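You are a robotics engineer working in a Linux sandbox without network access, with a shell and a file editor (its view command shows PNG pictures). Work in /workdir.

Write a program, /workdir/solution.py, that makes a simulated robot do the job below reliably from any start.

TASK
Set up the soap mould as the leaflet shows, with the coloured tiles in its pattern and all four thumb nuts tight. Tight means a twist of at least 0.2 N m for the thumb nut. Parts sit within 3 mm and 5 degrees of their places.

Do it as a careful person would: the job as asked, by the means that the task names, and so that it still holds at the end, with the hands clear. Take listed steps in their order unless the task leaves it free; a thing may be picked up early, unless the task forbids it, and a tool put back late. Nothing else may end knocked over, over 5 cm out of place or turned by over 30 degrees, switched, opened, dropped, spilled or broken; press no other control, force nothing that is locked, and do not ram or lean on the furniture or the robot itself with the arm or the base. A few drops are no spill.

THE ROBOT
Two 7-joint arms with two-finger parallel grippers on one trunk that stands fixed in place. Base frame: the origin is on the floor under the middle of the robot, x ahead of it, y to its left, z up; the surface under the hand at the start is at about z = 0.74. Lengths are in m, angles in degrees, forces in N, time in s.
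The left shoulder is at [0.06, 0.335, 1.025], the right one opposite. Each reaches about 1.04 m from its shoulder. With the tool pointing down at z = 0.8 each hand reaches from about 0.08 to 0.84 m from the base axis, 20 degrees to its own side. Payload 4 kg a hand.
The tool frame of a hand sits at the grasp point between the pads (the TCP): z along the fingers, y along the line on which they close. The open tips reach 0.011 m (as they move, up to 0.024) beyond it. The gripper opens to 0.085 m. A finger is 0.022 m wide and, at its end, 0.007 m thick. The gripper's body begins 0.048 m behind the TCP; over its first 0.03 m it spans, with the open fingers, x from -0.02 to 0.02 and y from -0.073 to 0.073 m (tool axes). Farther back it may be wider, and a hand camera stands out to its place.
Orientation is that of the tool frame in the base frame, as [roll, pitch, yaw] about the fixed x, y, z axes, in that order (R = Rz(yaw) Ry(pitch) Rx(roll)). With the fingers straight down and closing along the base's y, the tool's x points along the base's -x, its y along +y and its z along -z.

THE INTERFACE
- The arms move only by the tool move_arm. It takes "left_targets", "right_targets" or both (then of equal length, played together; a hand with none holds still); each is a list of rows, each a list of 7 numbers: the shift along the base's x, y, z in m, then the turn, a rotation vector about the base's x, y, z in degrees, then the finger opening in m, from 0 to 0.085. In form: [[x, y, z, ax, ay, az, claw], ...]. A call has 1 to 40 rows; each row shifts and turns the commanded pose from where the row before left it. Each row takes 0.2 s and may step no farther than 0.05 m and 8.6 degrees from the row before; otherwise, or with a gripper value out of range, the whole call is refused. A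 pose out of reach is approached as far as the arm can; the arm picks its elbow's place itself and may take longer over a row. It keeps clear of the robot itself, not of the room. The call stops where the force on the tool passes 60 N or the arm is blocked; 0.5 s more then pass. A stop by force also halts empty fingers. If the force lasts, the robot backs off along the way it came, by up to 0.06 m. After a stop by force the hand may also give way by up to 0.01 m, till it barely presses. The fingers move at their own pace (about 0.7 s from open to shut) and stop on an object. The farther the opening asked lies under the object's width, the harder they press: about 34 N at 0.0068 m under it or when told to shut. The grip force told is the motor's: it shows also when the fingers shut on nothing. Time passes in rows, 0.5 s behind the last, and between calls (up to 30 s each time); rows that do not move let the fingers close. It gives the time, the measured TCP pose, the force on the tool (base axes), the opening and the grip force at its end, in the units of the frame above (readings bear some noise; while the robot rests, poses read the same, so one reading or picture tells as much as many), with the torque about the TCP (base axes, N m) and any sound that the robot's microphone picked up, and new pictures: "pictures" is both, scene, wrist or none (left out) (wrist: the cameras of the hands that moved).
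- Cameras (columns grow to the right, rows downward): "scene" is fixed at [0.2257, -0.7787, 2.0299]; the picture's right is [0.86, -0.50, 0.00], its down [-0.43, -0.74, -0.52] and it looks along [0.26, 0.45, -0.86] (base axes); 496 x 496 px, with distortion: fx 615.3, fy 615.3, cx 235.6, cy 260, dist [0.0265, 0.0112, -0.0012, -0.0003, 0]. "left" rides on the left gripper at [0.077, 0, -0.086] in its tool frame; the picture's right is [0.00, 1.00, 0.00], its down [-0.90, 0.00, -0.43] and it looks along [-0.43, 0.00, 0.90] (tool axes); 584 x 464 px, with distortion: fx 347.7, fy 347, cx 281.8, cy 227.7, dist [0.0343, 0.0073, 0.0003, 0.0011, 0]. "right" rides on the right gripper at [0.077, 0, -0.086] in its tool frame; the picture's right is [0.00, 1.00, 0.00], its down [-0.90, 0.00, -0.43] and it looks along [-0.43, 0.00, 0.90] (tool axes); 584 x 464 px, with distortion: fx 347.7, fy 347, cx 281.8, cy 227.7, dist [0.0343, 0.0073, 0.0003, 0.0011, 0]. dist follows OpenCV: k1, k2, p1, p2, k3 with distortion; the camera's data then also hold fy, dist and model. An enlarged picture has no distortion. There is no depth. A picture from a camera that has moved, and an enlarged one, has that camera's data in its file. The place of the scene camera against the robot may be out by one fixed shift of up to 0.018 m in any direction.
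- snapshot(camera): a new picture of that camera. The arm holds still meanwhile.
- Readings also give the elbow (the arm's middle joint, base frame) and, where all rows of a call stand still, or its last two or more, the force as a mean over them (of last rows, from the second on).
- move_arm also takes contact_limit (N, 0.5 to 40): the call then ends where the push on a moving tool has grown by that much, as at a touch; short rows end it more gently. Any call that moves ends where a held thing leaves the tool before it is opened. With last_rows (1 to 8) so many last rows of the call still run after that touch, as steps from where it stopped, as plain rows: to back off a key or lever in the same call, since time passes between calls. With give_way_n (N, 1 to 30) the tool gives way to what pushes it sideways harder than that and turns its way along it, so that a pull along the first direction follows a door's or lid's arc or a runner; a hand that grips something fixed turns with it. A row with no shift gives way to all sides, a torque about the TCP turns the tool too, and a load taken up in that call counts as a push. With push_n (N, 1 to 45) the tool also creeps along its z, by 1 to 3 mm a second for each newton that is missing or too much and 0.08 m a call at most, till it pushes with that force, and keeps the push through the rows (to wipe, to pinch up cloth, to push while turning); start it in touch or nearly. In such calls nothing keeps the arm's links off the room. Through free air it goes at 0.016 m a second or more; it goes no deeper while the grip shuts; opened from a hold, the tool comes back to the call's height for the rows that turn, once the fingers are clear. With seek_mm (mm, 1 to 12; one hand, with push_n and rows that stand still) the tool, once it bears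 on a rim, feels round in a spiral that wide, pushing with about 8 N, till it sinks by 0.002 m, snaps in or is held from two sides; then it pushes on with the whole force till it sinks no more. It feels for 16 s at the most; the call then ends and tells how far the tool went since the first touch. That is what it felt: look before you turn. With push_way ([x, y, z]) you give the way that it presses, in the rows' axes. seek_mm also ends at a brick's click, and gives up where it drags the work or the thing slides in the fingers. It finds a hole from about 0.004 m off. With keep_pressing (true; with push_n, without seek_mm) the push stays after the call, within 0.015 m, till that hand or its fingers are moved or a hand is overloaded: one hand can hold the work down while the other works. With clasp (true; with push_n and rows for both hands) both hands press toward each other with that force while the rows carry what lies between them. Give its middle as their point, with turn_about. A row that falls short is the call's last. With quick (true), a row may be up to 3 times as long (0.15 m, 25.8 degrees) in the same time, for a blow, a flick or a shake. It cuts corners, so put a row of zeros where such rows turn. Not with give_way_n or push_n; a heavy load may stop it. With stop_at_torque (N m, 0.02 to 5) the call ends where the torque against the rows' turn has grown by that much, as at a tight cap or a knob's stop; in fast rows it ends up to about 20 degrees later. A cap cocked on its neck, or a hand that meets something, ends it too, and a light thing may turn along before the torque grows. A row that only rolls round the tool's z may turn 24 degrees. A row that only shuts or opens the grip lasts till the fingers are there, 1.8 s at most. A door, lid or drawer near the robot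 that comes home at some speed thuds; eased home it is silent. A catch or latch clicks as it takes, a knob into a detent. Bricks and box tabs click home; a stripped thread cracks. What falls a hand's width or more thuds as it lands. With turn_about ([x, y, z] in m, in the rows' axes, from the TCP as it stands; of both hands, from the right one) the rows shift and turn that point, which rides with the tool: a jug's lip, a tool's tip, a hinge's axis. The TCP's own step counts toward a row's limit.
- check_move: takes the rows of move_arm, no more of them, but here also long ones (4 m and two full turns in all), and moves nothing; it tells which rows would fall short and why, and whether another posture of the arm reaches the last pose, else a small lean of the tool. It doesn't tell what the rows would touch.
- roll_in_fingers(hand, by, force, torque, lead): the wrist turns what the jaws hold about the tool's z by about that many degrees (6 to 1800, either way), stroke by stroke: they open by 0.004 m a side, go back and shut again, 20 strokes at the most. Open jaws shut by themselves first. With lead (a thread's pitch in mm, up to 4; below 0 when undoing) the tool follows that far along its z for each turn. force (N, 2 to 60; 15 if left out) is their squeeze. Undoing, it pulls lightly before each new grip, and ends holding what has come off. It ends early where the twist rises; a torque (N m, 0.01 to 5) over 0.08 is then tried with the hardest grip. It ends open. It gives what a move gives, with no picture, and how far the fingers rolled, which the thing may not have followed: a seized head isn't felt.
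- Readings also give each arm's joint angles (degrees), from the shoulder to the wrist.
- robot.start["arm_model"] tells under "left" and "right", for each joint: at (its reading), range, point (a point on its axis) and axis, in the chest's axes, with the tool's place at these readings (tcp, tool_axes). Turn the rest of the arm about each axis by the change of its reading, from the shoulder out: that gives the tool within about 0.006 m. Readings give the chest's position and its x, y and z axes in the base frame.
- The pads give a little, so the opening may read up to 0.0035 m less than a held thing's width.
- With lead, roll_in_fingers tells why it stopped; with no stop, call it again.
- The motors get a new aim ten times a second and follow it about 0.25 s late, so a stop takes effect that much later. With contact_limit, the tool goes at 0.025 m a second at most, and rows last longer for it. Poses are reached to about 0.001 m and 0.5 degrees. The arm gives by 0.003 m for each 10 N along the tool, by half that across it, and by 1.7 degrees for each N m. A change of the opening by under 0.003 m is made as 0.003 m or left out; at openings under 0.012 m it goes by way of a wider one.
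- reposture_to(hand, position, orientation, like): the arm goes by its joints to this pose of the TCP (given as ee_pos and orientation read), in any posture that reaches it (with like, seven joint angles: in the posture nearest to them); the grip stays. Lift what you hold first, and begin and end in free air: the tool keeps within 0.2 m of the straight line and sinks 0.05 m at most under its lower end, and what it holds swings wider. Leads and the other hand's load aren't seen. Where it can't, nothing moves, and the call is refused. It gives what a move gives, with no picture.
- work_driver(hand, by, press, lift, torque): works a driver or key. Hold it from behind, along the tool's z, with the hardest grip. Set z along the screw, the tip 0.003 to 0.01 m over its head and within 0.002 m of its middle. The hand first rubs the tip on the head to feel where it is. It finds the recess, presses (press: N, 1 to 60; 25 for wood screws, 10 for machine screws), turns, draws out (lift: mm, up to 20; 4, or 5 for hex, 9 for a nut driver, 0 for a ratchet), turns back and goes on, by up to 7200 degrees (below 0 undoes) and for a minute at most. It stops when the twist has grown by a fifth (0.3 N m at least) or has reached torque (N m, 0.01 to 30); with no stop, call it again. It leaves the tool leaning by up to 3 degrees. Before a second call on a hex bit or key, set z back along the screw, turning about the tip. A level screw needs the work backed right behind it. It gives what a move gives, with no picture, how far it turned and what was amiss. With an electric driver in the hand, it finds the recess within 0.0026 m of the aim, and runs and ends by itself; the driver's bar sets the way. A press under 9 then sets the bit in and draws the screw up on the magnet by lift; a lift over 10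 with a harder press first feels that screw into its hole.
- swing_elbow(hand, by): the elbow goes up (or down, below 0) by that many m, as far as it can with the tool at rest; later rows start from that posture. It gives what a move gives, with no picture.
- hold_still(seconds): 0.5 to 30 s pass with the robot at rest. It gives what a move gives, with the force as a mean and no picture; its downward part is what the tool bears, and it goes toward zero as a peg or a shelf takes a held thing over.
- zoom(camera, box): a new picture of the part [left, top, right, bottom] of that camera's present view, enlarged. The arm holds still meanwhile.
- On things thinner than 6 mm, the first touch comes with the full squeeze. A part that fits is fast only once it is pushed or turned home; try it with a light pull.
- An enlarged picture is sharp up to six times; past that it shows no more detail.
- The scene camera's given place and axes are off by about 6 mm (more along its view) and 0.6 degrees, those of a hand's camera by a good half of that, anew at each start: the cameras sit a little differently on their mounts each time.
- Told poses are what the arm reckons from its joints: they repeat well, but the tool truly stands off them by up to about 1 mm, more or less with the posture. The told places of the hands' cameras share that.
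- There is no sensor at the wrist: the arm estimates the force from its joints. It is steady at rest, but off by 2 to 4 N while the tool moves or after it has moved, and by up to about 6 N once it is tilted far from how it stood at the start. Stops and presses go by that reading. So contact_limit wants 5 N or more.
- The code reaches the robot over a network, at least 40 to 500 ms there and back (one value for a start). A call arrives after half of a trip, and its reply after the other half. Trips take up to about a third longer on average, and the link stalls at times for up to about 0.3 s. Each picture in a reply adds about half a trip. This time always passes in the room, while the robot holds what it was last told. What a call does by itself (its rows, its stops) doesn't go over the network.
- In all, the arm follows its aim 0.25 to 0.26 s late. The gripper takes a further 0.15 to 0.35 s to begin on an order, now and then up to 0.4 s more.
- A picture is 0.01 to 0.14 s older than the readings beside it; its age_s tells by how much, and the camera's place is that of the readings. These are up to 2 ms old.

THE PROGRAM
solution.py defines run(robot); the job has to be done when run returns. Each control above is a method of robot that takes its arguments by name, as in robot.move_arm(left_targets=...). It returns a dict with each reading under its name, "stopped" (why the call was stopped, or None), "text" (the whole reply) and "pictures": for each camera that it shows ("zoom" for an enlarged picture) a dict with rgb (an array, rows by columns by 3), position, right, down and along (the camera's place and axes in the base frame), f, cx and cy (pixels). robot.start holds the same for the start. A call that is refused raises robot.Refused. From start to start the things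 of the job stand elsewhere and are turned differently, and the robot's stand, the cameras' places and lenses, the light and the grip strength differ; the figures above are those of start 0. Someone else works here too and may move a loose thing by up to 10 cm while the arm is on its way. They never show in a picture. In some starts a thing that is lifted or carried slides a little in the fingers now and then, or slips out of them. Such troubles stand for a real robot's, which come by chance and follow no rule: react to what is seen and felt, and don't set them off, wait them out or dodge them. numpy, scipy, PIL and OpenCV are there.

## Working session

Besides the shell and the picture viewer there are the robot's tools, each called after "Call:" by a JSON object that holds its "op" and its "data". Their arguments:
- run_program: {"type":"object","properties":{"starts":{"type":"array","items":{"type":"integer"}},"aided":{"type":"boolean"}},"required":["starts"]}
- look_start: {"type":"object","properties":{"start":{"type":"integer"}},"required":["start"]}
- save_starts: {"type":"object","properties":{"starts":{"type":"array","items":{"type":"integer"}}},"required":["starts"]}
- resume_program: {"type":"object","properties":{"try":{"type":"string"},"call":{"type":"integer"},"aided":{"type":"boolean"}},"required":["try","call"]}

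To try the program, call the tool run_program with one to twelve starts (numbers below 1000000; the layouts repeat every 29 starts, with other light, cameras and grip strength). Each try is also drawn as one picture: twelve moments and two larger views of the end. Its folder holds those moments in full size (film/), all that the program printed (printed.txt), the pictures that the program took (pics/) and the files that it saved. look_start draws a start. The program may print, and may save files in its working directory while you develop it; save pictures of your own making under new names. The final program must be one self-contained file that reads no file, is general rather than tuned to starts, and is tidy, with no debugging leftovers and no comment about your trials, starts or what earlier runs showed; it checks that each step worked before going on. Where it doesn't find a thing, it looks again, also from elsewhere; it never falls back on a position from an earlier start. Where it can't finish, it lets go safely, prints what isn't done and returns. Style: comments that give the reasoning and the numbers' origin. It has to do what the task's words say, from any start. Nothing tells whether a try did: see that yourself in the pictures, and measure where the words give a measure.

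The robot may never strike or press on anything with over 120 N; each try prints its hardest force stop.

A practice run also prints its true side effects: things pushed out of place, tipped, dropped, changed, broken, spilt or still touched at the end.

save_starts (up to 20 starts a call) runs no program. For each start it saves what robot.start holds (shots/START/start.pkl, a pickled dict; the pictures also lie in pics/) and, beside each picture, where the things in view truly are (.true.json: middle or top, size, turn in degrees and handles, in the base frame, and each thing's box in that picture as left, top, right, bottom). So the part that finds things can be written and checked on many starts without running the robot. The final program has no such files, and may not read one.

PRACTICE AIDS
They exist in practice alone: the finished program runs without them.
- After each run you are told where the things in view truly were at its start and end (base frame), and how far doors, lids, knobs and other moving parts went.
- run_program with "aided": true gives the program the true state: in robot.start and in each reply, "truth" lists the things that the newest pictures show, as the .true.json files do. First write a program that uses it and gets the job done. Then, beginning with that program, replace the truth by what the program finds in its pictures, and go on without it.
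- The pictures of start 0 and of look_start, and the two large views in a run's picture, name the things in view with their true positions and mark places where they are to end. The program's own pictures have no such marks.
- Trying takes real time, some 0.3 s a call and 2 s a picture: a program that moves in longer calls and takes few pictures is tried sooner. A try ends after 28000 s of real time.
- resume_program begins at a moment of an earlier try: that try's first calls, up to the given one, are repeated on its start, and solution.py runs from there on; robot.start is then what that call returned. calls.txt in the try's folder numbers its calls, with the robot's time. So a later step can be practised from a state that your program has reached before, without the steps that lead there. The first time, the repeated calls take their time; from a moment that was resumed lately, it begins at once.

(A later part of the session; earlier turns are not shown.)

```bash
cd /workdir && cat dev/fin && wc -l src/*.py && cat src/00_head.py && awk 'length>120 {print FILENAME": "FNR": "length}' src/*.py
```

```text
#!/bin/sh
cd /workdir; cat src/[0-8]*.py | grep -v '#dev *$' > solution.py; python -m py_compile solution.py && rm -rf __pycache__
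    83 src/00_head.py
   311 src/10_view.py
   131 src/15_find.py
   187 src/20_parts.py
    63 src/25_leaflet.py
   293 src/30_arm.py
   237 src/40_scene.py
   329 src/50_plan.py
   369 src/60_hands.py
   401 src/70_job.py
  2404 total
import contextlib
import copy
import functools
import itertools

import cv2
import numpy as np
from scipy import ndimage
from scipy.spatial import ConvexHull
from scipy.spatial.transform import Rotation

MM = 0.001
UP = np.array([0.0, 0.0, 1.0])
HANDS = ("left", "right")
CORNERS = np.array(list(itertools.product((-1, 1), repeat=3)))
LATTICE = np.array(list(itertools.product(np.linspace(-1, 1, 5), repeat=3)))


# ------------------------------------------------------------------ frames

def frame(pos=(0, 0, 0), rot=None):
    """A rigid pose as a 4 x 4 matrix."""
    T = np.eye(4)
    T[:3, 3] = pos
    if rot is not None:
        T[:3, :3] = rot
    return T


def turn(axis, degrees):
    """Rotation matrix about a named axis or a unit vector."""
    if isinstance(axis, str):
        axis = np.eye(3)["xyz".index(axis)]
    return cv2.Rodrigues(np.asarray(axis, float) * np.radians(degrees))[0]


def flat(x, y, z, yaw):
    """Pose of a thing that stands upright."""
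    return frame((x, y, z), turn("z", yaw))


def nudge(d):
    """Pose from a shift (m) and a rotation vector (rad)."""
    return frame(d[:3], Rotation.from_rotvec(d[3:]).as_matrix())


def gap(A, B):
    """The nudge that leads from A to B, in the axes of A."""
    D = inv(A) @ B
    return np.r_[D[:3, 3], Rotation.from_matrix(D[:3, :3]).as_rotvec()]


def inv(T):
    return frame(-T[:3, :3].T @ T[:3, 3], T[:3, :3].T)


def put(T, points):
    return np.asarray(points, float) @ T[:3, :3].T + T[:3, 3]


def shifted(T, d):
    return frame(T[:3, 3] + d, T[:3, :3])


def heading(T):
    return np.degrees(np.arctan2(T[1, 0], T[0, 0]))


def wrap(degrees, period=360.0):
    return (degrees + period / 2) % period - period / 2


def unit(v):
    return v / np.maximum(np.linalg.norm(v, axis=-1, keepdims=True), 1e-12)


def norm(v):
    return float(np.linalg.norm(v))


def spread(mm, degrees):
    """Six tolerances of a pose, in m and rad, from mm and degrees."""
    return np.r_[np.broadcast_to(mm, 3) * MM, np.radians(np.broadcast_to(degrees, 3))]
src/10_view.py: 270: 121
src/15_find.py: 97: 125
src/30_arm.py: 118: 126
src/50_plan.py: 197: 122
src/50_plan.py: 203: 122
src/50_plan.py: 280: 124
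src/50_plan.py: 284: 123
src/60_hands.py: 24: 121
src/70_job.py: 207: 137
src/70_job.py: 264: 121
src/70_job.py: 355: 124
```

```bash
cd /workdir && sed -n 400,900p solution.py
```

```text
# the table's tone, which takes out the cast of the camera and of the light.
TINTS = {"pink": (17, 22, 0.17), "yellow": (-77, 14, 0.3), "green": (-136, 25, 0.2),
         "blue": (125, 25, 0.2), "wood": (-51, 12, 0.16), "brown": (-27, 15, 0.15),
         "brass": (-72, 20, 0.22)}


def tinted(tone, tint):
    """From 1 where a tone surely is of a material to -1 where it surely is not."""
    red, blue, bright = np.moveaxis(tone, -1, 0)
    saturation = np.hypot(red, blue)
    if tint in TINTS:
        hue, width, least = TINTS[tint]
        off = np.abs(wrap(np.degrees(np.arctan2(blue, red)) - hue))
        if tint == "brass":
            least = np.interp(bright, (0.3, 0.6), (least, 0.08))      # it pales where it glares
        sure = np.minimum((width - off) / 3, (saturation - least) / 0.03)
    else:
        # Grey and white things are less green than the table, and mostly brighter.
        sure = (0.8 * red + 0.5 * blue + 0.03 * np.clip(bright, -0.2, 1) - 0.032) / 0.012
        if tint == "white":
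            sure = np.minimum(sure, np.minimum((0.17 - saturation) / 0.03, (bright + 0.45) / 0.1))
        else:
            sure = np.maximum(sure, np.maximum((saturation - 0.1) / 0.03, (-0.9 - bright) / 0.1))
    return np.clip(sure, -1, 1).astype(np.float32)


class Outline:
    """Probes on the edges of a convex prism (mm), to tell how well it covers a patch of colour."""

    def __init__(self, corners, low, high, body):
        self.feet = body[ConvexHull(body).vertices]     # the points on which the whole thing can rest
        corners = np.c_[corners, np.zeros(len(corners))]
        walls = unit(np.cross(np.roll(corners, -1, 0) - corners, UP))
        probes = []
        for a, b, wall, before in zip(corners, np.roll(corners, -1, 0), walls, np.roll(walls, 1, 0)):
            n = int(np.clip(norm(b - a) / 15, 1, 4))
            for k, (z, lid) in itertools.product(range(n), ((low, -UP), (high, UP))):
                probes.append((a + (b - a) * (k + 0.5) / n + z * UP, wall, lid))
            probes.append((a + (low + high) / 2 * UP, wall, before))
        points, self.one, self.other = np.array(probes).transpose(1, 0, 2)
        self.points = points * MM
        self.middle = np.array([0, 0, low + high]) / 2 * MM
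        self.half = np.abs(self.points - self.middle).max(0)

    def height(self, R):
        """How high the prism's middle lies when the thing, turned by R, rests on the table."""
        return TABLE - (R[..., 2, :] @ (self.feet - self.middle).T).min(-1)

    def match(self, masks, R, t, margin):
        """For poses (R, t): the summed step from colour inside to none outside, and its most."""
        out = unit(self.one + self.other) * margin
        inner = self.points - np.clip(out, -0.8 * self.half, 0.8 * self.half)
        world = np.r_[inner, self.points + out] @ R.transpose(0, 2, 1) + t[:, None]
        total, most = np.zeros((2, len(t)))
        for view, mask in masks:
            eye = np.einsum("ni,nij->nj", view.eye - t, R)
            # The edges between a face that is turned to the camera and one that is not.
            rim = np.not_equal(*[eye @ n.T > (self.points * n).sum(1) for n in (self.one, self.other)])
            inside, outside = np.split(sample(mask, view.pixels(world)), 2, 1)
            total += ((inside - outside) * rim).sum(1)
            most += ((np.abs(inside) + np.abs(outside)) * rim).sum(1)
        return total, most


def climb(score, poses, steps, rng):
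    """Improve each row of poses by random trials with shrinking steps."""
    for shrink in 0.72 ** np.arange(10):
        trials = poses[:, None] + rng.normal(0, shrink, (len(poses), 40, len(steps))) * steps
        trials[:, 0] = poses
        best = score(trials.reshape(-1, len(steps))).reshape(len(poses), -1).argmax(1)
        poses = trials[np.arange(len(poses)), best]
    return poses


def distinct(poses, scores, count, apart):
    """Indices of the best poses whose places lie apart from one another."""
    kept = []
    while len(kept) < count and scores.max() > -np.inf:
        kept.append(scores.argmax())
        scores = np.where(np.hypot(*(poses[:, :2] - poses[kept[-1], :2]).T) < apart, -np.inf, scores)
    return kept


def propose(masks, outline, rest, allowed, lift=0.0, tilt=0.0):
    """Likely poses of a thing in masks (view, image), as (pose, goodness).

    rest: how it is turned as it lies; allowed(points): where it may be;
    lift, tilt: how far (m, degrees) it may be off lying flat on the table."""
    rng = np.random.default_rng(0)
    height = outline.height(rest)
    # Seeds are lines of sight to the colour, given by where they are at that height and 1 m higher.
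    seeds = np.concatenate([np.stack([view.on_level(np.argwhere(mask > 0.5)[::3, ::-1], z) for z in (height, height + 1)], 1)
                            for view, mask in masks])
    seeds = seeds[allowed(seeds[:, 0])]
    if not len(seeds):
        return []
    masks = [(view, mask) for view, mask in masks if view.inside(view.pixels(seeds[::7, 0])).any()]
    bounds = np.array([(0, -tilt, -tilt), (lift, tilt, tilt)])

    def frames(poses):
        # A pose is x, y, heading, lift and two tilts; a tilt raises the thing by itself.
        up, roll, pitch = np.clip(poses[:, 3:], *bounds).T
        R = Rotation.from_euler("xyz", np.c_[roll, pitch, poses[:, 2]], degrees=True).as_matrix() @ rest
        middle = np.c_[poses[:, :2], outline.height(R) + up]
        return R, middle - R @ outline.middle

    def scorer(margin):
        soft = [(view, cv2.GaussianBlur(mask, (0, 0), 0.5 * margin * view.f[0] / (view.eye[2] - TABLE)))
                for view, mask in masks]
        return lambda poses: outline.match(soft, *frames(poses), margin)[0]

    size = outline.half.max()
    n = int(np.clip(len(seeds), 1000, 5000)) * (1 + round(tilt / 15))
    poses = np.c_[np.zeros((n, 2)), rng.uniform(0, 360, n), rng.uniform(*bounds, (n, 3)) * rng.uniform(0, 1, (n, 1))]
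    low, high = seeds[rng.integers(len(seeds), size=n)].transpose(1, 0, 2)
    R, t = frames(poses)
    poses[:, :2] = (low + (high - low) * ((t + R @ outline.middle)[:, 2:] - height))[:, :2]
    coarse, fine = scorer(3 * MM + size / 20), scorer(2.5 * MM)
    poses = poses[distinct(poses, coarse(poses), 14, 0.018)]
    steps = np.r_[size / 6, size / 6, 10, bounds[1] / 4]
    poses = climb(coarse, poses, steps, rng)
    poses = climb(fine, poses[distinct(poses, coarse(poses), 7, 0.012)], steps / 4, rng)
    R, t = frames(poses)
    total, most = outline.match(masks, R, t, 2.5 * MM)
    # A thing that shows with only a few probes must not pass for a good match.
    return [(frame(t[k], R[k]), total[k] / (most[k] + 6)) for k in distinct(poses, total, 7, 0.012)]


# ------------------------------------------------------------------- parts
# Sizes in mm, measured on close pictures of the kit. Each part has its origin in the
# middle of its foot, x along its length and z up; the fingers close along its y.

TABLE = 0.74
DECK = 14.0                     # top of the base
RIM = DECK + 40.0               # top of the boards that stand on it
STUDS = [(x, y) for x in (-110.0, 110.0) for y in (-72.5, 72.5)]
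STUD_TOP = 65.0
STUD = 6 * MM
POCKETS = [(x, y) for y in (31.0, -31.0) for x in (-69.0, -23.0, 23.0, 69.0)]
GROOVES = [(-95.4, 11.0), (-46.0, 5.0), (0.0, 5.0), (46.0, 5.0), (95.4, 11.0)]   # place, width
COLOURS = ("pink", "yellow", "green", "blue")


def base_shape():
    shape = Shape(6)
    shape.loop(rectangle(131.15, 91.1), DECK)
    shape.loop(rectangle(132, 92), 0, wall=1)
    shape.solid((-131.1, -91.1, 0), (131.1, 91.1, DECK - 3.5))
    for x, y in POCKETS:
        shape.loop(rectangle(21.5, 29.55, x, y), DECK)
        shape.loop(rectangle(21.5, 29.55, x, y), DECK - 3.4, wall=-1)
    for x, y in STUDS:
        shape.ring(x, y, STUD_TOP, 2, n=12)
        shape.post(x, y, RIM + 1, STUD_TOP - 2, 2.9)
    return shape


def side_shape():
    shape = Shape(5)
    notches = [(x + k * width / 2, y) for x, width in GROOVES[::-1]
               for k, y in ((1, 10), (1, 5), (-1, 5), (-1, 10))]
    shape.prism([(-120, -10), (120, -10), (120, 10), *notches, (-120, 10)], 0, 40)
    shape.solid((-120, -10, 0), (120, 5, 40))
    ends = [120, *(x for x, y in notches if y == 10), -120]
    for a, b in zip(ends[::2], ends[1::2]):
        shape.solid((a, 4, 0), (b, 10, 40))
    for x in (-110, 110):
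        shape.ring(x, -2.5, 40, 3.6, n=12)
    return shape


def board_shape(length, thickness, slots=(), upward=True):
    """A board 40 high; its slots are 5 wide and 20 deep, with a bevel of 2 at the mouth."""
    shape = Shape(4, slack=2.2)     # seen edge-on, its upper and lower edges run together
    level = (lambda z: z) if upward else (lambda z: 40 - z)
    cuts = [(x + dx, z) for x in slots[::-1]
            for dx, z in ((4.5, 40), (2.5, 38), (2.5, 20), (-2.5, 20), (-2.5, 38), (-4.5, 40))]
    a, t = length / 2, thickness / 2
    outline = [(-a, 0), (a, 0), (a, 40), *cuts, (-a, 40)]
    shape.prism([(x, level(z)) for x, z in outline], -t, t, axis=1)
    # Only its ends tell where it is along its length, so their outline gets more points.
    for x, z in itertools.product((-a, a), (0, 40)):
        shape.line((x, 0.7 - t, z), (x, t - 0.7, z), (-x * z, 0, 0), t / 4)
    shape.solid((-a, -t, level(0)), (a, t, level(20)))
    ends = [-a, *(x + dx for x in slots for dx in (-2.5, 2.5)), a]
    for x0, x1 in zip(ends[::2], ends[1::2]):
        shape.solid((x0, -t, level(0)), (x1, t, level(40)))
    return shape


def tile_shape(colour):
    """A plate with a boss on it; each colour has a boss of its own form."""
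    shape = Shape(3)
    shape.prism(rectangle(28, 20), 0, 7.2)
    shape.solid((-28, -20, 0), (28, 20, 7.2))
    if colour in ("yellow", "green"):
        a, b = (11.8, 11.8) if colour == "yellow" else (19.7, 10.3)
        shape.ring(0, 0, 18.2, a, b)
        shape.ring(0, 0, 7.2, a, b, wall=1)
        core = 0.7 * a, 0.7 * b
    else:
        hexagon = [(-11.2, -9.6), (11.2, -9.6), (19.8, 0), (11.2, 9.6), (-11.2, 9.6), (-19.8, 0)]
        corners = np.array(hexagon) if colour == "pink" else rectangle(17.7, 10)
        shape.loop(corners, 18.2)
        shape.loop(corners, 7.2, wall=1)
        core = np.abs(corners[0])
    shape.solid((-core[0], -core[1], 7), (*core, 18.2))
    return shape


NUT_HEIGHT = 15.0


def nut_shape():
    """A knurled head, 26 across and 10 high, on a collar."""
    shape = Shape(3, slack=2.6)     # brass blooms where it glares
    shape.ring(0, 0, NUT_HEIGHT, 12.55, n=32)
    for z, radius, n in ((5, 12.6, 32), (NUT_HEIGHT, 3.35, 24), (0, 3.35, 24), (0, 6.5, 24)):
        shape.ring(0, 0, z, radius, n=n)
    # Four crossed boxes stand for the round head.
    for angle in range(0, 180, 45):
        shape.boxes += moved(flat(0, 0, 0, angle), [box((-11.5, -4.8, 5), (11.5, 4.8, NUT_HEIGHT))])
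    shape.solid((-4.5, -4.5, 0), (4.5, 4.5, 6))
    return shape


def rack_shape():
    shape = Shape(6)
    shape.prism(rectangle(82, 114.5), 0, 8)
    shape.solid((-82, -114.5, 0), (82, 114.5, 8))
    for x in (-13, 67):
        shape.solid((x - 6, -114.5, 8), (x + 6, 114.5, 18))
    for y in (-68, 68):
        shape.solid((-80, y - 11, 8), (-58, y + 11, 18))
    return shape


class Kind:
    """A sort of part: its size, edges and colour, and how it is gripped.

    flips: the axes about which a half turn gives the same outline but another pose;
    width: between the pads; depth: of the finger tips under its top;
    offsets: places along its length where it may be gripped."""

    def __init__(self, name, size, shape, tint, flips="", width=0, depth=0, offsets=(0, -23, 23)):
        self.name, self.shape, self.tint = name, shape, tint
        self.size, self.offsets = np.array(size) * MM, np.array(offsets) * MM
        self.width, self.depth = width * MM, depth * MM
        self.hull = box((-size[0] / 2, -size[1] / 2, 0), (size[0] / 2, size[1] / 2, size[2]))
        self.flips = [np.eye(4), *(self.spun(axis, 180) for axis in flips)]
        self.tile = tint in COLOURS
        # It may come to rest turned by these angles about x; a nut also tips till its head touches.
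        self.rolls = (0, 37.6, 90, 180) if tint == "brass" else (0, 90, 180) if self.tile else (0, 90)
        # Colour is matched with the plate of a tile, the head of a nut, and the whole of all else.
        corners, low, high = rectangle(size[0] / 2, size[1] / 2), 0, 7.2 if self.tile else size[2]
        if tint == "brass":
            corners, low = [turn("z", a)[:2, 0] * size[0] / 2 for a in range(0, 360, 30)], 5
        self.outline = Outline(corners, low, high, shape.points)

    def spun(self, axis, degrees):
        """A turn about the part's middle."""
        return self.hull[0] @ frame(rot=turn(axis, degrees)) @ inv(self.hull[0])


BASE = Kind("base", (264, 184, DECK), base_shape(), "white")
RACK = Kind("rack", (164, 229, 8), rack_shape(), "brown")
SIDE = Kind("grooved side", (240, 20, 40), side_shape(), "wood", "z", 20, 22)
END = Kind("end board", (129, 10, 40), board_shape(129, 10), "wood", "", 10, 22)
SHORT = Kind("short divider", (129, 4, 40), board_shape(129, 4, (0,)), "white", "x", 4, 22)
# The long divider is gripped between two slots, since the short ones pass through these.
LONG = Kind("long divider", (179, 4, 40), board_shape(179, 4, (-46, 0, 46), False), "white", "x",
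            4, 20, (-23, 23))
NUT = Kind("thumb nut", (26, 26, NUT_HEIGHT), nut_shape(), "brass", "", 26, 12.5, (0,))
TILES = {colour: Kind(f"{colour} tile", (56, 40, 18.5), tile_shape(colour), colour, "", width, 10, (0,))
         for colour, width in zip(COLOURS, (20, 24, 21, 20))}
KIT = [SIDE] * 2 + [END] * 2 + [SHORT] * 3 + [LONG] + [*TILES.values()] * 2 + [NUT] * 4
SLOTS = [(LONG, flat(-0.069, 0, 0.008, 90)), *((SHORT, flat(0.027, y, 0.008, 0)) for y in (-0.084, -0.042, 0))]


class Part:
    """A thing on the table. seat is its pose on the base once it is fitted.

    state: "seen" from afar, "known" from close by, "held", or "moved" or "fallen" if it has
    to be found again."""

    def __init__(self, kind, pose, state="seen"):
        self.kind, self.pose, self.seat, self.state = kind, pose, None, state
        self.fumbles = 0        # grips on it that have failed in a row

    def __str__(self):
        return self.kind.name

    @property
    def middle(self):
        return put(self.pose, self.kind.hull[0][:3, 3])

    @property
    def upright(self):
        return self.pose[2, 2] > 0.7

    @property
    def solids(self):
        return moved(self.pose, self.kind.shape.boxes)

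    @property
    def bulk(self):
        """The boxes that a hand has to keep clear of."""
        if self.kind is BASE:
            studs = [box((x - 3, y - 3, 0), (x + 3, y + 3, STUD_TOP)) for x, y in STUDS]
            return moved(self.pose, [self.kind.hull, *studs])
        if self.kind is RACK or self.kind.tile:
            return self.solids
        return moved(self.pose, [self.kind.hull])


# ----------------------------------------------------------------- leaflet
# A tent card, 423 wide, whose face of 300 leans back at 60 degrees. Its frame lies in the
# middle of the face's foot, x away from the robot.

FACE = frame(rot=turn("y", -60) @ turn("z", -90))     # x to the reader's right, y up the face
PANEL = FACE @ frame((0.101, 0.0453, 0))              # middle of the drawing "from above"
PANEL_SCALE = 0.374
CARD = moved(FACE, [box((-212, 0, -60), (212, 300, 0))])


def card_shape():
    """The rim of the face, and that of the base in the drawing."""
    face, panel = Shape(10), Shape(4)
    face.loop(rectangle(211.5, 150, 0, 150), 0)
    panel.loop(rectangle(132, 92) * PANEL_SCALE, 0)
    return Shape(10).joined([(face, FACE), (panel, PANEL)])


def panel_match(view, poses):
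    """How well cards at poses (x, y, heading) match the drawing, and each pocket's colours."""
    cells = np.concatenate([rectangle(13, 20, x, y) for x, y in POCKETS])
    boards = [(x, y) for x in (-70, -25, 25, 70) for y in (-70, 70)]
    boards += [(x, y) for x in (-95, 95) for y in (-40, -15, 15, 40)]
    R = Rotation.from_euler("z", poses[:, 2:], degrees=True).as_matrix()

    def shows(spots, tints):
        spots = put(PANEL, np.c_[spots, np.zeros(len(spots))] * PANEL_SCALE * MM)
        world = spots @ R.transpose(0, 2, 1) + np.c_[poses[:, :2], np.full(len(R), TABLE)][:, None]
        tone = sample(view.tone, view.pixels(world))
        return np.stack([tinted(tone, tint) for tint in tints], -1)

    colours = shows(cells, COLOURS).reshape(len(R), 8, 4, 4).mean(2)
    return (2 * colours.max(2).mean(1) + shows(boards, ["wood"]).mean((1, 2))) / 3, colours


def find_card(view):
    """The card's pose, from the drawing of the tiles and the card's rim; None if it is not seen."""
    cold = np.maximum(tinted(view.tone, "blue"), tinted(view.tone, "green")) > 0
    seeds = view.on_level(np.argwhere(cold)[:, ::-1], TABLE + PANEL[2, 3])[:, :2]
    if not len(seeds):
        return None
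    rng = np.random.default_rng(0)
    yaw = rng.uniform(-30, 30, 8000)
    middles = seeds[rng.integers(len(seeds), size=len(yaw))] + rng.normal(0, 0.008, (len(yaw), 2))
    offset = Rotation.from_euler("z", yaw[:, None], degrees=True).apply(PANEL[:3, 3])[:, :2]
    poses = np.c_[middles - offset, yaw]
    poses = poses[distinct(poses, panel_match(view, poses)[0], 12, 0.006)]
    poses = climb(lambda trials: panel_match(view, trials)[0], poses, (0.006, 0.003, 4), rng)
    x, y, yaw = poses[panel_match(view, poses)[0].argmax()]
    T, share, _ = fit([view], card_shape(), flat(x, y, TABLE, yaw), spread((15, 8, 0), (0, 0, 8)))
    return T if share > 0.4 else None


def read_pattern(view, card):
    """The colour of each pocket, or None unless each is plain and each colour comes twice."""
    colours = panel_match(view, np.array([[*card[:2, 3], heading(card)]]))[1][0]
    ranked = np.sort(colours, 1)
    pattern = [COLOURS[k] for k in colours.argmax(1)]
    plain = (ranked[:, -1] - ranked[:, -2]).min() > 0.7
    return pattern if plain and sorted(pattern) == sorted(COLOURS * 2) else None


# -------------------------------------------------------------------- arms

POINT_DOWN = np.diag([-1.0, 1.0, -1.0])   # fingers down, camera on the robot's side
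WRIST = 0.3095      # TCP to the wrist joint (arm model)
UPPER_ARM, FOREARM = 0.4208, 0.3143
WIDE_OPEN = 0.085
REACH = 0.722       # shoulder to wrist: 0.735 fully stretched, less a margin for the elbow
LENS = frame((0.077, 0, -0.086), unit(np.array([[0, 1, 0], [-0.9025, 0, -0.4307],
                                                [-0.4307, 0, 0.9025]])).T)


class Trouble(Exception):
    """A step did not work out; the text says how."""


class Gone(Trouble):
    """A part has slipped out of the fingers."""


def leaning(twist, lean=(0.0, 0.0)):
    """Tool axes: turned about the vertical, then the tips swung along lean (x, y; degrees)."""
    return turn(unit(np.array([lean[1], -lean[0], 0.0])), norm(lean)) @ turn("z", twist) @ POINT_DOWN


def twist_and_lean(T):
    z = T[:3, 2]
    lean = unit(z[:2]) * np.degrees(np.arccos(np.clip(-z[2], -1, 1)))
    return heading(POINT_DOWN @ leaning(0, lean).T @ T[:3, :3] @ POINT_DOWN), lean


def tip_depth(opening):
    """How far the finger tips reach past the TCP: they swing on links of 57 mm."""
    return float(np.sqrt(57.15 ** 2 - (opening / MM / 2 - 5.9) ** 2) - 32.8) * MM


def hand_boxes(opening):
    """The hand in the tool frame: pads, their brackets and links, then body and camera."""
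    w, tip = opening / MM / 2, tip_depth(opening) / MM
    fingers = [((-11, w, tip - 37.5), (11, w + 7, tip)),
               ((-10, w + 7, tip - 40), (10, w + 14, tip - 8)),
               ((-20, w, tip - 70), (20, w + 22, tip - 39)),
               ((-14, w + 22, tip - 95), (14, min(w + 50, 73), tip - 48))]
    return [*(box(np.multiply(a, (1, k, 1)), np.multiply(b, (1, k, 1))) for a, b in fingers for k in (1, -1)),
            box((-20, -50, -78), (20, 50, -48)), box((-50, -50, -310), (50, 50, -78)),
            box((45, -25, -200), (110, 25, -72))]


def pad_shape(opening):
    """The edges of the two pads that the hand's own camera shows."""
    shape = Shape(2)
    root = tip_depth(opening) / MM - 37.3
    for k in (-1, 1):
        inner, rubber, outer = k * (opening / MM / 2 + np.array([0, 1.55, 6.6]))
        for x, y in ((-11.1, inner), (10.8, rubber), (10.8, outer)):
            shape.line((x, y, root + 2), (x, y, root + 30))
        # The tip is rounded: its outline lies 34.45 from the root.
        for x, z in ((10.8, root), (10.5, root + 34.45)):
            shape.line((x, rubber, z), (x, outer - k, z), step=0.5)
        shape.line((-9, inner, root), (9, inner, root))
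    return shape


class Arm:
    """One arm: keeps the commanded pose (aim) and turns poses into rows."""

    def __init__(self, link, hand):
        self.link, self.hand = link, hand
        self.side = 1 if hand == "left" else -1
        self.shoulder = np.array(link.last["chest position"]) + (0.06, 0.335 * self.side, 0)
        self.home = frame((0.45, 0.6 * self.side, 1.0), leaning(120 * self.side))    # out of the other's way
        self.aim = self.pose
        self.claw = min(self.opening, WIDE_OPEN)
        self.mount = LENS                   # the camera in the tool frame
        self.table = np.zeros(3)            # the table's tone in this camera
        self.part = self.way = None         # what the hand holds, and with which grip
        self.held = None                    # the part's pose in the tool frame

    def reading(self, name):
        return np.array(self.link.last[f"{self.hand}_{name}"], float)

    @property
    def pose(self):
        rot = Rotation.from_euler("xyz", self.reading("orientation"), degrees=True)
        return frame(self.reading("ee_pos"), rot.as_matrix())

    @property
    def opening(self):
        return float(self.reading("grip_width"))

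    @property
    def load(self):
        """The boxes of what the hand holds, in the tool frame."""
        return [] if self.part is None else moved(self.held, [self.part.kind.hull])

    @property
    def wound_now(self):
        return -self.side * self.reading("joint angles")[6]

    def wrist(self, T):
        """Where T puts the wrist, from the shoulder: distance over the floor, bearing (rad), height."""
        x, y, z = T[:3, 3] - WRIST * T[:3, 2] - self.shoulder
        return np.array([np.hypot(x, y), np.arctan2(y, x), z])

    def with_wrist(self, place, rot):
        """The tool pose with these axes that has its wrist at a place."""
        r, bearing, z = place
        return frame(self.shoulder + (r * np.cos(bearing), r * np.sin(bearing), z) + WRIST * rot[:, 2], rot)

    def stretch(self, T):
        return norm(self.wrist(T)[::2])

    def posture(self, T):
        """The seven joint angles that give T with the elbow at its highest; the arms mirror each other."""
        r, bearing, z = self.wrist(T)
        d, u, f = np.hypot(r, z), UPPER_ARM, FOREARM
        rise, bend = np.arccos(np.clip([(d * d + u * u - f * f) / (2 * d * u), (d * d - u * u - f * f) / (2 * u * f)], -1, 1))
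        bearing, lift, bend = np.degrees([bearing, np.arctan2(r, z) - rise, bend])
        R = (turn("z", bearing) @ turn("y", lift + bend)).T @ T[:3, :3]
        roll, pitch, spin = np.degrees(np.arctan2([R[1, 2], norm(R[:2, 2]), -R[2, 1]], [R[0, 2], R[2, 2], R[2, 0]]))
        return np.array([-self.side * bearing, lift, 0, bend, self.side * roll, pitch, self.side * spin])

    def wound(self, T):
        """How far T winds the last joint, anticlockwise from the middle of its range."""
        return -self.side * self.posture(T)[6]
```

```bash
cd /workdir && sed -n 900,1330p solution.py
```

```text
        return -self.side * self.posture(T)[6]

    def reaches(self, T, margin=1.0):
        """Whether T keeps a margin from the ends of the joints (6th: 117, 7th: 175 degrees).

        The upper arm must not stand upright, nor the hand in line with the forearm:
        through such poses the arm comes out in a posture that cannot be foreseen."""
        if self.stretch(T) > REACH + 0.008 * (1 - margin):
            return False
        _, lift, _, _, roll, pitch, spin = self.posture(T)
        return (lift > 16 * margin and pitch * np.cos(np.radians(roll)) > 8 * margin
                and pitch < 116 - 6 * margin and abs(spin) < 175 - 30 * margin)

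    def path(self, goals, step=0.045):
        """Tool poses, one for each row, through some goals.

        The wrist swings round the shoulder, so that the way stays within reach if its ends are."""
        poses, start, wound = [], self.aim, self.wound_now
        for goal in goals:
            (t0, l0), (t1, l1) = twist_and_lean(start), twist_and_lean(goal)
            w0, w1, spin = self.wrist(start), self.wrist(goal), wrap(t1 - t0)
            if abs(spin) > 12 or norm((goal - start)[:2, 3]) > 0.05:
                # Turn the way round that the last joint allows.
                need = self.wound(goal) - wound
                spin, wound = need + wrap(spin - need), wound + need
            # A lean that is the same within the hand at both ends turns with it: the load stays level.
            swept = spin * (norm(turn("z", spin)[:2, :2] @ l0 - l1) < 6)
            l1 = turn("z", -swept)[:2, :2] @ l1

            def at(k):
                lean = turn("z", k * swept)[:2, :2] @ (l0 + k * (l1 - l0))
                return self.with_wrist(w0 + k * (w1 - w0), leaning(t0 + k * spin, lean))

            length = 8 * max(map(norm, np.diff([at(k / 8)[:3, 3] for k in range(9)], axis=0)))
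            n = int(max(1, np.ceil(length / step), np.ceil((abs(spin) + norm(l1 - l0)) / 8)))
            poses += [at(k / n) for k in range(1, n + 1)]
            start = goal
        return poses

    def swept(self, goals):
        """The boxes of hand and load all along the way through some goals."""
        return [b for T in self.path(goals) or [self.aim] for b in moved(T, [*hand_boxes(0.05), *self.load])]

    def play(self, rows, **options):
        """Run rows; returns why the arm was stopped, or None."""
        stopped = None
        for i in range(0, len(rows), 40):
            some = [[float(x) for x in row] for row in rows[i:i + 40]]
            reply = self.link.call("move_arm", **{f"{self.hand}_targets": some}, **options)
            stopped = reply["stopped"] or ("it fell short" if "out of reach" in reply["text"] else None)
            if stopped:
                self.aim = self.pose
                break
        # The thinnest part is 4 mm thick.
        if self.part is not None and self.claw == 0 and (self.opening < 2 * MM or "left the" in str(stopped)):
            part, self.part = self.part, None
            part.pose, part.state = self.pose @ self.held, "fallen"
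            raise Gone(f"the {part} slipped out of the {self.hand} hand")
        return stopped

    def go(self, *goals, claw=None, step=0.045, rest=0, **options):
        """Move through poses; returns why the arm was stopped, or None."""
        self.claw = self.claw if claw is None else claw
        rows = []
        for to in self.path(goals, step):
            spin = Rotation.from_matrix(to[:3, :3] @ self.aim[:3, :3].T).as_rotvec(degrees=True)
            rows.append([*(to[:3, 3] - self.aim[:3, 3]), *spin, self.claw])
            self.aim = to
        return self.play(rows + [[0, 0, 0, 0, 0, 0, self.claw]] * rest, **options)

    def settle(self, T, within=0.4 * MM):
        """Go to T and take off what the measured pose misses.

        The joints stick and slip by about 0.3 mm and 0.2 degrees in every move, so
        each further miss is taken off by a smaller share."""
        for gain in (1.0, 1.0, 0.6, 0.4):
            miss = T[:3, 3] - self.pose[:3, 3]
            spin = Rotation.from_matrix(T[:3, :3] @ self.pose[:3, :3].T).as_rotvec()
            # A turn counts by what it does to the end of a board, 0.1 m away.
            if max(norm(miss * (1, 1, 0.3)), 0.1 * norm(spin * (0.4, 0.4, 1))) < within:
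                break
            rot = Rotation.from_rotvec(gain * spin).as_matrix()
            self.move(frame(self.aim[:3, 3] + gain * miss, rot @ self.aim[:3, :3]), rest=1)

    def move(self, *poses, **options):
        """Like go, for a way that ought to be free."""
        stopped = self.go(*poses, **options)
        if stopped:
            raise Trouble(f"the {self.hand} arm was stopped: {stopped}")

    def grip(self, opening):
        self.go(claw=opening, rest=1)

    def lift_elbow(self):
        """Left to itself, the elbow wanders to the side with every turn of the hand."""
        if abs(self.reading("joint angles")[2]) > 25:
            self.link.call("swing_elbow", hand=self.hand, by=0.3)

    def untangle(self):
        """Go home by the joints if the arm is far from the posture that is planned with."""
        if np.abs(self.reading("joint angles") - self.posture(self.pose)).max() > 90:
            self.aim = self.pose
            self.go(self.with_wrist((0.45, self.wrist(self.pose)[1], 0.3), self.pose[:3, :3]))
            angles = Rotation.from_matrix(self.home[:3, :3]).as_euler("xyz", degrees=True)
            self.link.call("reposture_to", hand=self.hand, position=self.home[:3, 3].tolist(),
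                           orientation=angles.tolist(), like=self.posture(self.home).tolist())
            self.aim = self.pose

    def view(self, picture):
        fingers = moved(self.pose, hand_boxes(self.opening)[:8], 0.5 * MM)
        return View(picture, self.pose @ self.mount, fingers, self.table)

    def calibrate(self, views):
        """Find how the camera truly sits, from the open fingers in its views, and its colour cast.

        Returns whether the fingers were made out."""
        tools = [view.pose @ inv(self.mount) for view in views]
        own = [copy.copy(view) for view in views]
        for view in own:
            view.pose, view.fingers = self.mount, ()
        pads, fits = pad_shape(self.opening), []
        # The camera may be off by 10 mm across its view and by 20 mm along it. From far off
        # the fit takes one edge of a pad for the next, and then matches under half of them.
        for start in sorted(itertools.product((0, -7, 7), (0, -7, 7), (0, -9, 9, -18, 18)),
                            key=lambda start: norm(np.multiply(start, (3, 3, 1)))):
            T = frame(LENS[:3, :3] @ start * MM)
            for doubt, wide in ((spread((9, 9, 14), 1.3), True), (spread(2, 1), True), (spread(2, 1), False)):
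                T, share, _ = fit(own, pads, T, doubt, wide=wide)
            fits.append((share, T))
            if len(fits) > 2 and max(share for share, _ in fits) > 0.92:
                break
        share, T = max(fits, key=lambda f: f[0])
        if share < 0.75:
            return False
        self.mount = inv(T) @ self.mount
        for view, tool in zip(views, tools):
            view.pose = tool @ self.mount
        self.table = table_tone(views)
        for view in views:
            view.table = self.table
        return True

    def look(self):
        return self.view(self.link.call("snapshot", camera=self.hand)["pictures"][self.hand])

    def facing(self, point, rot, distance, row=0.0):
        """Tool pose whose camera sees a point from a distance, row degrees below the middle."""
        camera = rot @ LENS[:3, :3]
        ray = camera @ turn("x", -row) @ UP
        return frame(np.asarray(point) - distance * ray - rot @ LENS[:3, 3], rot)


class Link:
    """The robot's calls, with the newest readings kept."""

    def __init__(self, robot):
        self.robot, self.last = robot, dict(robot.start)

    def call(self, name, **arguments):
        try:
            reply = getattr(self.robot, name)(**arguments)
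        except self.robot.Refused as refusal:
            raise Trouble(f"{name} was refused: {refusal}") from None
        self.last.update(reply)
        return reply


# ------------------------------------------------------------------- scene

# The part of the table that the arms can work on, in cells of 1 cm.
CELLS = np.stack([*np.meshgrid(np.arange(0.2, 1.0, 0.01), np.arange(-0.8, 0.8, 0.01), indexing="ij"),
                  np.full((80, 160), TABLE)], -1)


def table_tone(views):
    """The table's tone in a camera: the commonest one in the middle of the work area."""
    spots = CELLS[28:64, 20:140].reshape(-1, 3)
    tones = np.concatenate([sample(v.own_tone, v.pixels(spots[v.sees(spots)])) for v in views])
    tone = np.median(tones, 0)
    for _ in range(3):
        apart = np.abs(tones - tone)[:, :2].max(1)
        tone = np.median(tones[apart <= max(0.05, apart.min())], 0)
    return tone


def sliding(T, mm, degrees):
    """The doubt of a pose that may have slid and turned on the table."""
    upright = np.arange(3) == np.abs(T[2, :3]).argmax()
    return spread(mm * ~upright, degrees * upright)


def levelled(kind, T):
    """A pose set level on the table or the rack if it nearly lies so, and whether it does not."""
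    k = np.abs(T[2, :3]).argmax()
    spin = np.cross(T[:3, k] * np.sign(T[2, k]), UP)
    centre, half = kind.hull
    middle = (T @ centre)[:3, 3]
    for floor in (TABLE, TABLE + RACK.size[2]):
        if norm(spin) < np.radians(2.5) and abs(middle[2] - half[k] - floor) < 3 * MM:
            rot = Rotation.from_rotvec(spin).as_matrix() @ T[:3, :3]
            return frame((*middle[:2], floor + half[k]), rot) @ inv(centre), False
    return T, True


class Scene:
    """What is known of the things on the table, and how they are found in views."""

    def __init__(self):
        self.parts, self.slots, self.base, self.rack, self.card = [], [], None, None, []
        self.ground = np.zeros(CELLS.shape[:2])       # distance to the table's rim or a strange thing

    def things(self, *but):
        """All that lies in a known place."""
        parts = [p for p in self.parts if p.state in ("seen", "known")]
        return [p for p in (self.base, self.rack, *parts) if p is not None and p not in but]

    def loose(self, *but):
        return [p for p in self.things(self.base, self.rack, *but) if p.seat is None]

    def vacant(self, kind):
        return [slot for slot in self.slots if slot.kind is kind and slot.part is None]

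    def screens(self, *but):
        """The boxes that may hide an edge."""
        return [b for p in self.things(*but) for b in grown(p.solids, -0.15 * MM)]

    def mould(self):
        return BASE.shape.joined([(p.kind.shape, p.seat) for p in self.parts if p.seat is not None])

    def set_base(self, T):
        self.base.pose = T
        for p in self.parts:
            if p.seat is not None:
                p.pose = T @ p.seat

    def map_ground(self, views):
        spots = CELLS.reshape(-1, 3)
        known = np.zeros(len(spots), bool)
        for p in self.things():
            known |= (np.abs(put(inv(p.pose @ p.kind.hull[0]), spots)) < p.kind.hull[1] + 0.025).all(1)
        bare = np.zeros(len(spots), bool)
        for view in views:
            bare |= view.sees(spots) & (sample(tinted(view.tone, None), view.pixels(spots)) < 0)
        bare, known = bare.reshape(CELLS.shape[:2]), known.reshape(CELLS.shape[:2])
        # The table's front rim runs across the robot: its rows are the ones that are mostly bare.
        table = ndimage.binary_closing(bare | known, iterations=2)
        table[:np.argmax((bare | known)[:, 30:130].mean(1) > 0.7)] = False
        labels, _ = ndimage.label(table)
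        table = ndimage.binary_fill_holes(labels == np.bincount(labels[table]).argmax())
        self.ground = ndimage.distance_transform_edt(table) * 0.01

    def inland(self, points):
        """How far points lie inside the free part of the table."""
        at = (np.asarray(points)[..., :2] - CELLS[0, 0, :2]) / 0.01
        return ndimage.map_coordinates(self.ground, np.moveaxis(at, -1, 0), order=1)

    def masks(self, kind, views, *but):
        """Each view with where it shows the kind's colour; 0 where a known thing is in the way."""
        known = self.things(*but)
        alike = {"brass": ("brass", "yellow", "wood")}.get(kind.tint, (kind.tint,))
        tiles = [p for p in known if p.kind.tile and p.seat is not None]
        tall = [b for p in known if p.kind not in (BASE, RACK) and p not in tiles for b in p.bulk]
        same = [b for p in known if p.kind.tint in alike and p.kind is not BASE for b in p.bulk]
        masks = []
        for view in views:
            mask = tinted(view.tone, kind.tint)
            if kind.tint in ("wood", "brass") and self.rack is not None:
                # The rack's hue lies close to that of shaded wood, which then counts for less.
                mask[view.covered(self.rack.solids) & (view.tone[..., 2] < -0.2) & (mask > 0)] *= 0.3
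            blind = view.covered(tall) & (mask < 0) | view.covered(grown(same, 2 * MM) + grown(self.card, 6 * MM))
            if self.base in known and BASE.tint in alike:
                on_it = [b for p in self.parts if p.seat is not None for b in grown(p.bulk, -1.5 * MM)]
                blind |= view.covered(grown(self.base.bulk, 2 * MM)) & ~view.covered(on_it)
            if self.ground.any():
                # The floor beside the table is as pale as a divider.
                pixels = np.stack(np.meshgrid(*(np.arange(0, n, 4) for n in view.size)), -1)
                off = np.uint8(self.inland(view.on_level(pixels, TABLE)) < 0.012)
                blind |= cv2.resize(off, view.size, interpolation=cv2.INTER_NEAREST).astype(bool) & (mask > 0)
            mask[blind] = 0
            masks.append((view, mask))
        return masks

    def sharpen(self, kind, views, T, *but, doubt=(4, 4), count=2):
        """Fit a thing, each way round, to the edges in the views nearest to it; returns pose and share.

        What lies level on the table or the rack is held so; all else is free to tilt.
        doubt: in mm and degrees."""
        middle = put(T, kind.hull[0][:3, 3])
        views = sorted((v for v in views if v.sees(middle[None], margin=5)[0]),
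                       key=lambda v: norm(v.eye - middle))[:count] or views
        fits = []
        # No board comes to stand on its head.
        for flip in [kind.flips[0], *(flip for flip in kind.flips[1:] if (T @ flip)[2, 2] > -0.8)]:
            start, free = levelled(kind, T @ flip)
            for play in (doubt, (3, 3))[:1 + free]:
                doubts = spread(*play) if free else sliding(start, *play)
                pose, share, edges = fit(views, kind.shape, start, doubts, self.screens(*but))
                start, free = levelled(kind, pose)
            # A way round that shows few edges must not win just because these few all match.
            fits.append((edges * (share - 0.5), start, share))
        return max(fits, key=lambda f: f[0])[1:]

    def crowding(self, kind, T, *but):
        """How deep a thing at T would cut into the others; no two take up the same room."""
        return -clearance(moved(T, kind.shape.boxes), [b for p in self.things(self.rack, *but) for b in p.solids])

    def find(self, kind, views):
        """The pose of a thing of a kind that lies as it was laid out and is not known yet, or None."""
        def allowed(points):
            return ((points > CELLS[0, 0]) & (points < CELLS[-1, -1]))[:, :2].all(1)

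        # The ways to lie (roll, lift, tilt): boards may rest on the rack or on its rim.
        rests = {END: [(0, 0.008, 7), (90, 0.018, 12)], SHORT: [(0, 0.008, 0)], LONG: [(0, 0.008, 0)]}
        masks = self.masks(kind, views)
        found = [(good - lift, T) for roll, lift, tilt in rests.get(kind, [(0, 0, 0)])
                 for T, good in propose(masks, kind.outline, turn("x", roll), allowed, lift, tilt)]
        found = sorted((f for f in found if self.crowding(kind, f[1]) < 5 * MM), key=lambda f: -f[0])
        fits = [(good, *self.sharpen(kind, views, T)) for good, T in found[:3] if good > max(0.4, found[0][0] - 0.12)]
        good, T, share = max(fits, key=lambda f: f[0] + f[2], default=(0, None, 0))
        return T if good + share > 1.3 else None

    def locate(self, part, views, within):
        """The pose of a part that may lie anyhow, within some distance of where it was; or None."""
        def allowed(points):
            return (self.inland(points) > 0) & (np.hypot(*(points - part.middle)[:, :2].T) < within)

        def rated(T):
            T, share = self.sharpen(kind, views, T, part, doubt=(6, 10), count=4)
            total, most = kind.outline.match(masks, T[None, :3, :3], T[None, :3, 3], 2 * MM)
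            match = total[0] / max(most[0] + 6, 28) + share + snugness(views, kind.shape, T, self.screens(part))
            sunk = max(self.crowding(kind, T, part), TABLE - put(T, kind.shape.points)[:, 2].min())
            # A fit that is free to tilt always matches a little better than a level one.
            return match - 0.1 * levelled(kind, T)[1] - np.clip(sunk / MM / 10 - 0.2, 0, 0.4), T

        if not views:
            return None
        kind, masks = part.kind, self.masks(part.kind, views, part)
        # It rests on the table, or tilted on something that is as high as the studs at most.
        rests = [(turn("y", 90), 0, 0), *((turn("x", roll), 0, 0) for roll in kind.rolls),
                 *((turn("x", roll), STUD_TOP * MM, 45) for roll in kind.rolls if roll % 90 == 0)]
        found = [f for rest, lift, tilt in rests for f in sorted(
            propose(masks, kind.outline, rest, allowed, lift, tilt), key=lambda f: -f[1])[:2]]
        least = max([0.35, *(good - 0.25 for _, good in found)])
        starts = [part.pose, *(T for T, good in found if good > least)]
        starts += [T for slot in self.vacant(kind) if allowed((T := self.base.pose @ slot.seats[0])[None, :3, 3])[0]]
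        fits = sorted(map(rated, starts), key=lambda f: -f[0])
        score, T = max([fits[0], *(rated(T) for _, T in fits[:2])], key=lambda f: f[0])
        if kind is NUT:
            # It has no heading of its own: its x axis is set level and, if it lies flat, along the base.
            x, y, _ = (np.cross(UP, T[:3, 2]) if abs(T[2, 2]) < 0.95 else self.base.pose[:3, 0]) @ T[:3, :3]
            T = T @ kind.spun("z", np.degrees(np.arctan2(y, x)))
        elif kind in (SIDE, END) and abs(T[2, 2]) < 0.5 and T[:3, 0] @ part.pose[:3, 0] < 0:
            # Its top and its foot look alike; the ends are named as before, so that the top stays the top.
            T = T @ kind.spun("y", 180)
        # Each of the three measures gives 0.7 to 1 for the part itself.
        return T if score > 1.9 else None

    def review(self, views):
        """Check what some views show of the things that a falling part may have pushed."""
        for part in (self.base, self.rack, *self.loose()):
            shape = self.mould() if part is self.base else part.kind.shape
            others = self.screens(part, *(p for p in self.parts if part is self.base and p.seat is not None))
            seen = [v for v in views if v.sees(part.middle[None], margin=20)[0]]
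            T, share, count = fit(seen, shape, part.pose, sliding(part.pose, 2, 1), others, wide=False)
            if count < 40 or share > 0.8:
                continue
            for play in ((20, 8), (4, 2)):
                T, better, _ = fit(seen, shape, T, sliding(T, *play), others)
            if better > max(0.75, share + 0.1):
                self.set_base(T) if part is self.base else setattr(part, "pose", T)
            elif share < 0.6 and part in self.parts:
                part.state = "moved"

    def take_stock(self, views):
        """Look for all that is still missing in the views; returns the kinds that are left."""
        if self.base is None:
            T = self.find(BASE, views)
            self.base = None if T is None else Part(BASE, T)
        if self.rack is None and (T := self.find(RACK, views)) is not None:
            # The rack's plate looks the same both ways round; the dividers in its slots do not.
            ways = [[(kind, *self.sharpen(kind, views, R @ slot, doubt=(3, 4))) for kind, slot in SLOTS]
                    for R in (T, T @ RACK.spun("z", 180))]
            k = np.argmax([sum(share for *_, share in way) for way in ways])
            self.rack = Part(RACK, T @ RACK.spun("z", 180 * k))
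            self.parts += [Part(kind, pose) for kind, pose, share in ways[k] if share > 0.65]
        for kind in self.missing():
            if kind in self.missing() and (T := self.find(kind, views)) is not None:
                self.parts.append(Part(kind, T))
        return self.missing() + [BASE] * (self.base is None) + [RACK] * (self.rack is None)

    def missing(self):
        left = list(KIT)
        for part in self.parts:
            if part.kind in left:
                left.remove(part.kind)
        return left


# ---------------------------------------------------------------- planning

HEADROOM = 0.03             # of hand and load over the highest thing on the table: a load may sag
PLAY = 7 * MM               # between each open finger and the part that it goes for
TIGHT = 3.5 * MM            # the same where parts stand close together
LEANS = (0, 12, -12, 24, -24, 36, -36, 48, -48, 60, -60)    # a leaning tool reaches farther
MEETING = np.array([0.46, 0.0, 0.98])       # free air in front of the robot, where the hands meet


class Grip:
    """A way to hold a part. up (to the hand) and across (the closing line) are in its frame.

    lean: about the closing line; roll: about the part's length, so that the pads tip
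    the part as they close. tool is the hand's pose once they have, take the one before.
    shallow: with the very tips, which is good for clearing a part away only."""

    def __init__(self, kind, up, across, offset, lean, roll=0, play=PLAY, shallow=False):
        self.height = height = np.abs(up) @ kind.size
        depth = min(22 * MM, max(height - 2.5 * MM, 0.8 * height))
        round_ = kind is NUT and abs(across[2]) < 0.5
        self.width = kind.width if round_ else np.abs(across) @ kind.size
        # From the top, across the thickness or the boss: the hold in which a part is fitted.
        self.proper = up[2] > 0.5 and (round_ or abs(across[1]) > 0.5)
        if self.proper:
            self.width, depth = kind.width, kind.depth
        if shallow:
            self.proper, depth = False, min(8 * MM, depth / 2)
        rot = turn(across, lean) @ np.c_[np.cross(up, across), across, -up]
        tips = kind.hull[0][:3, 3] + (offset, 0, 0) + up * (height / 2 - depth)
        pivot = frame(tips + up * depth / 2)
        # A leaning pad reaches down with a corner, so its middle stays higher and goes on farther.
        slant = np.radians(lean)
        tips += (up * 10 * abs(np.sin(slant)) + np.cross(up, across) * 8 * np.sin(2 * slant)) * MM
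```

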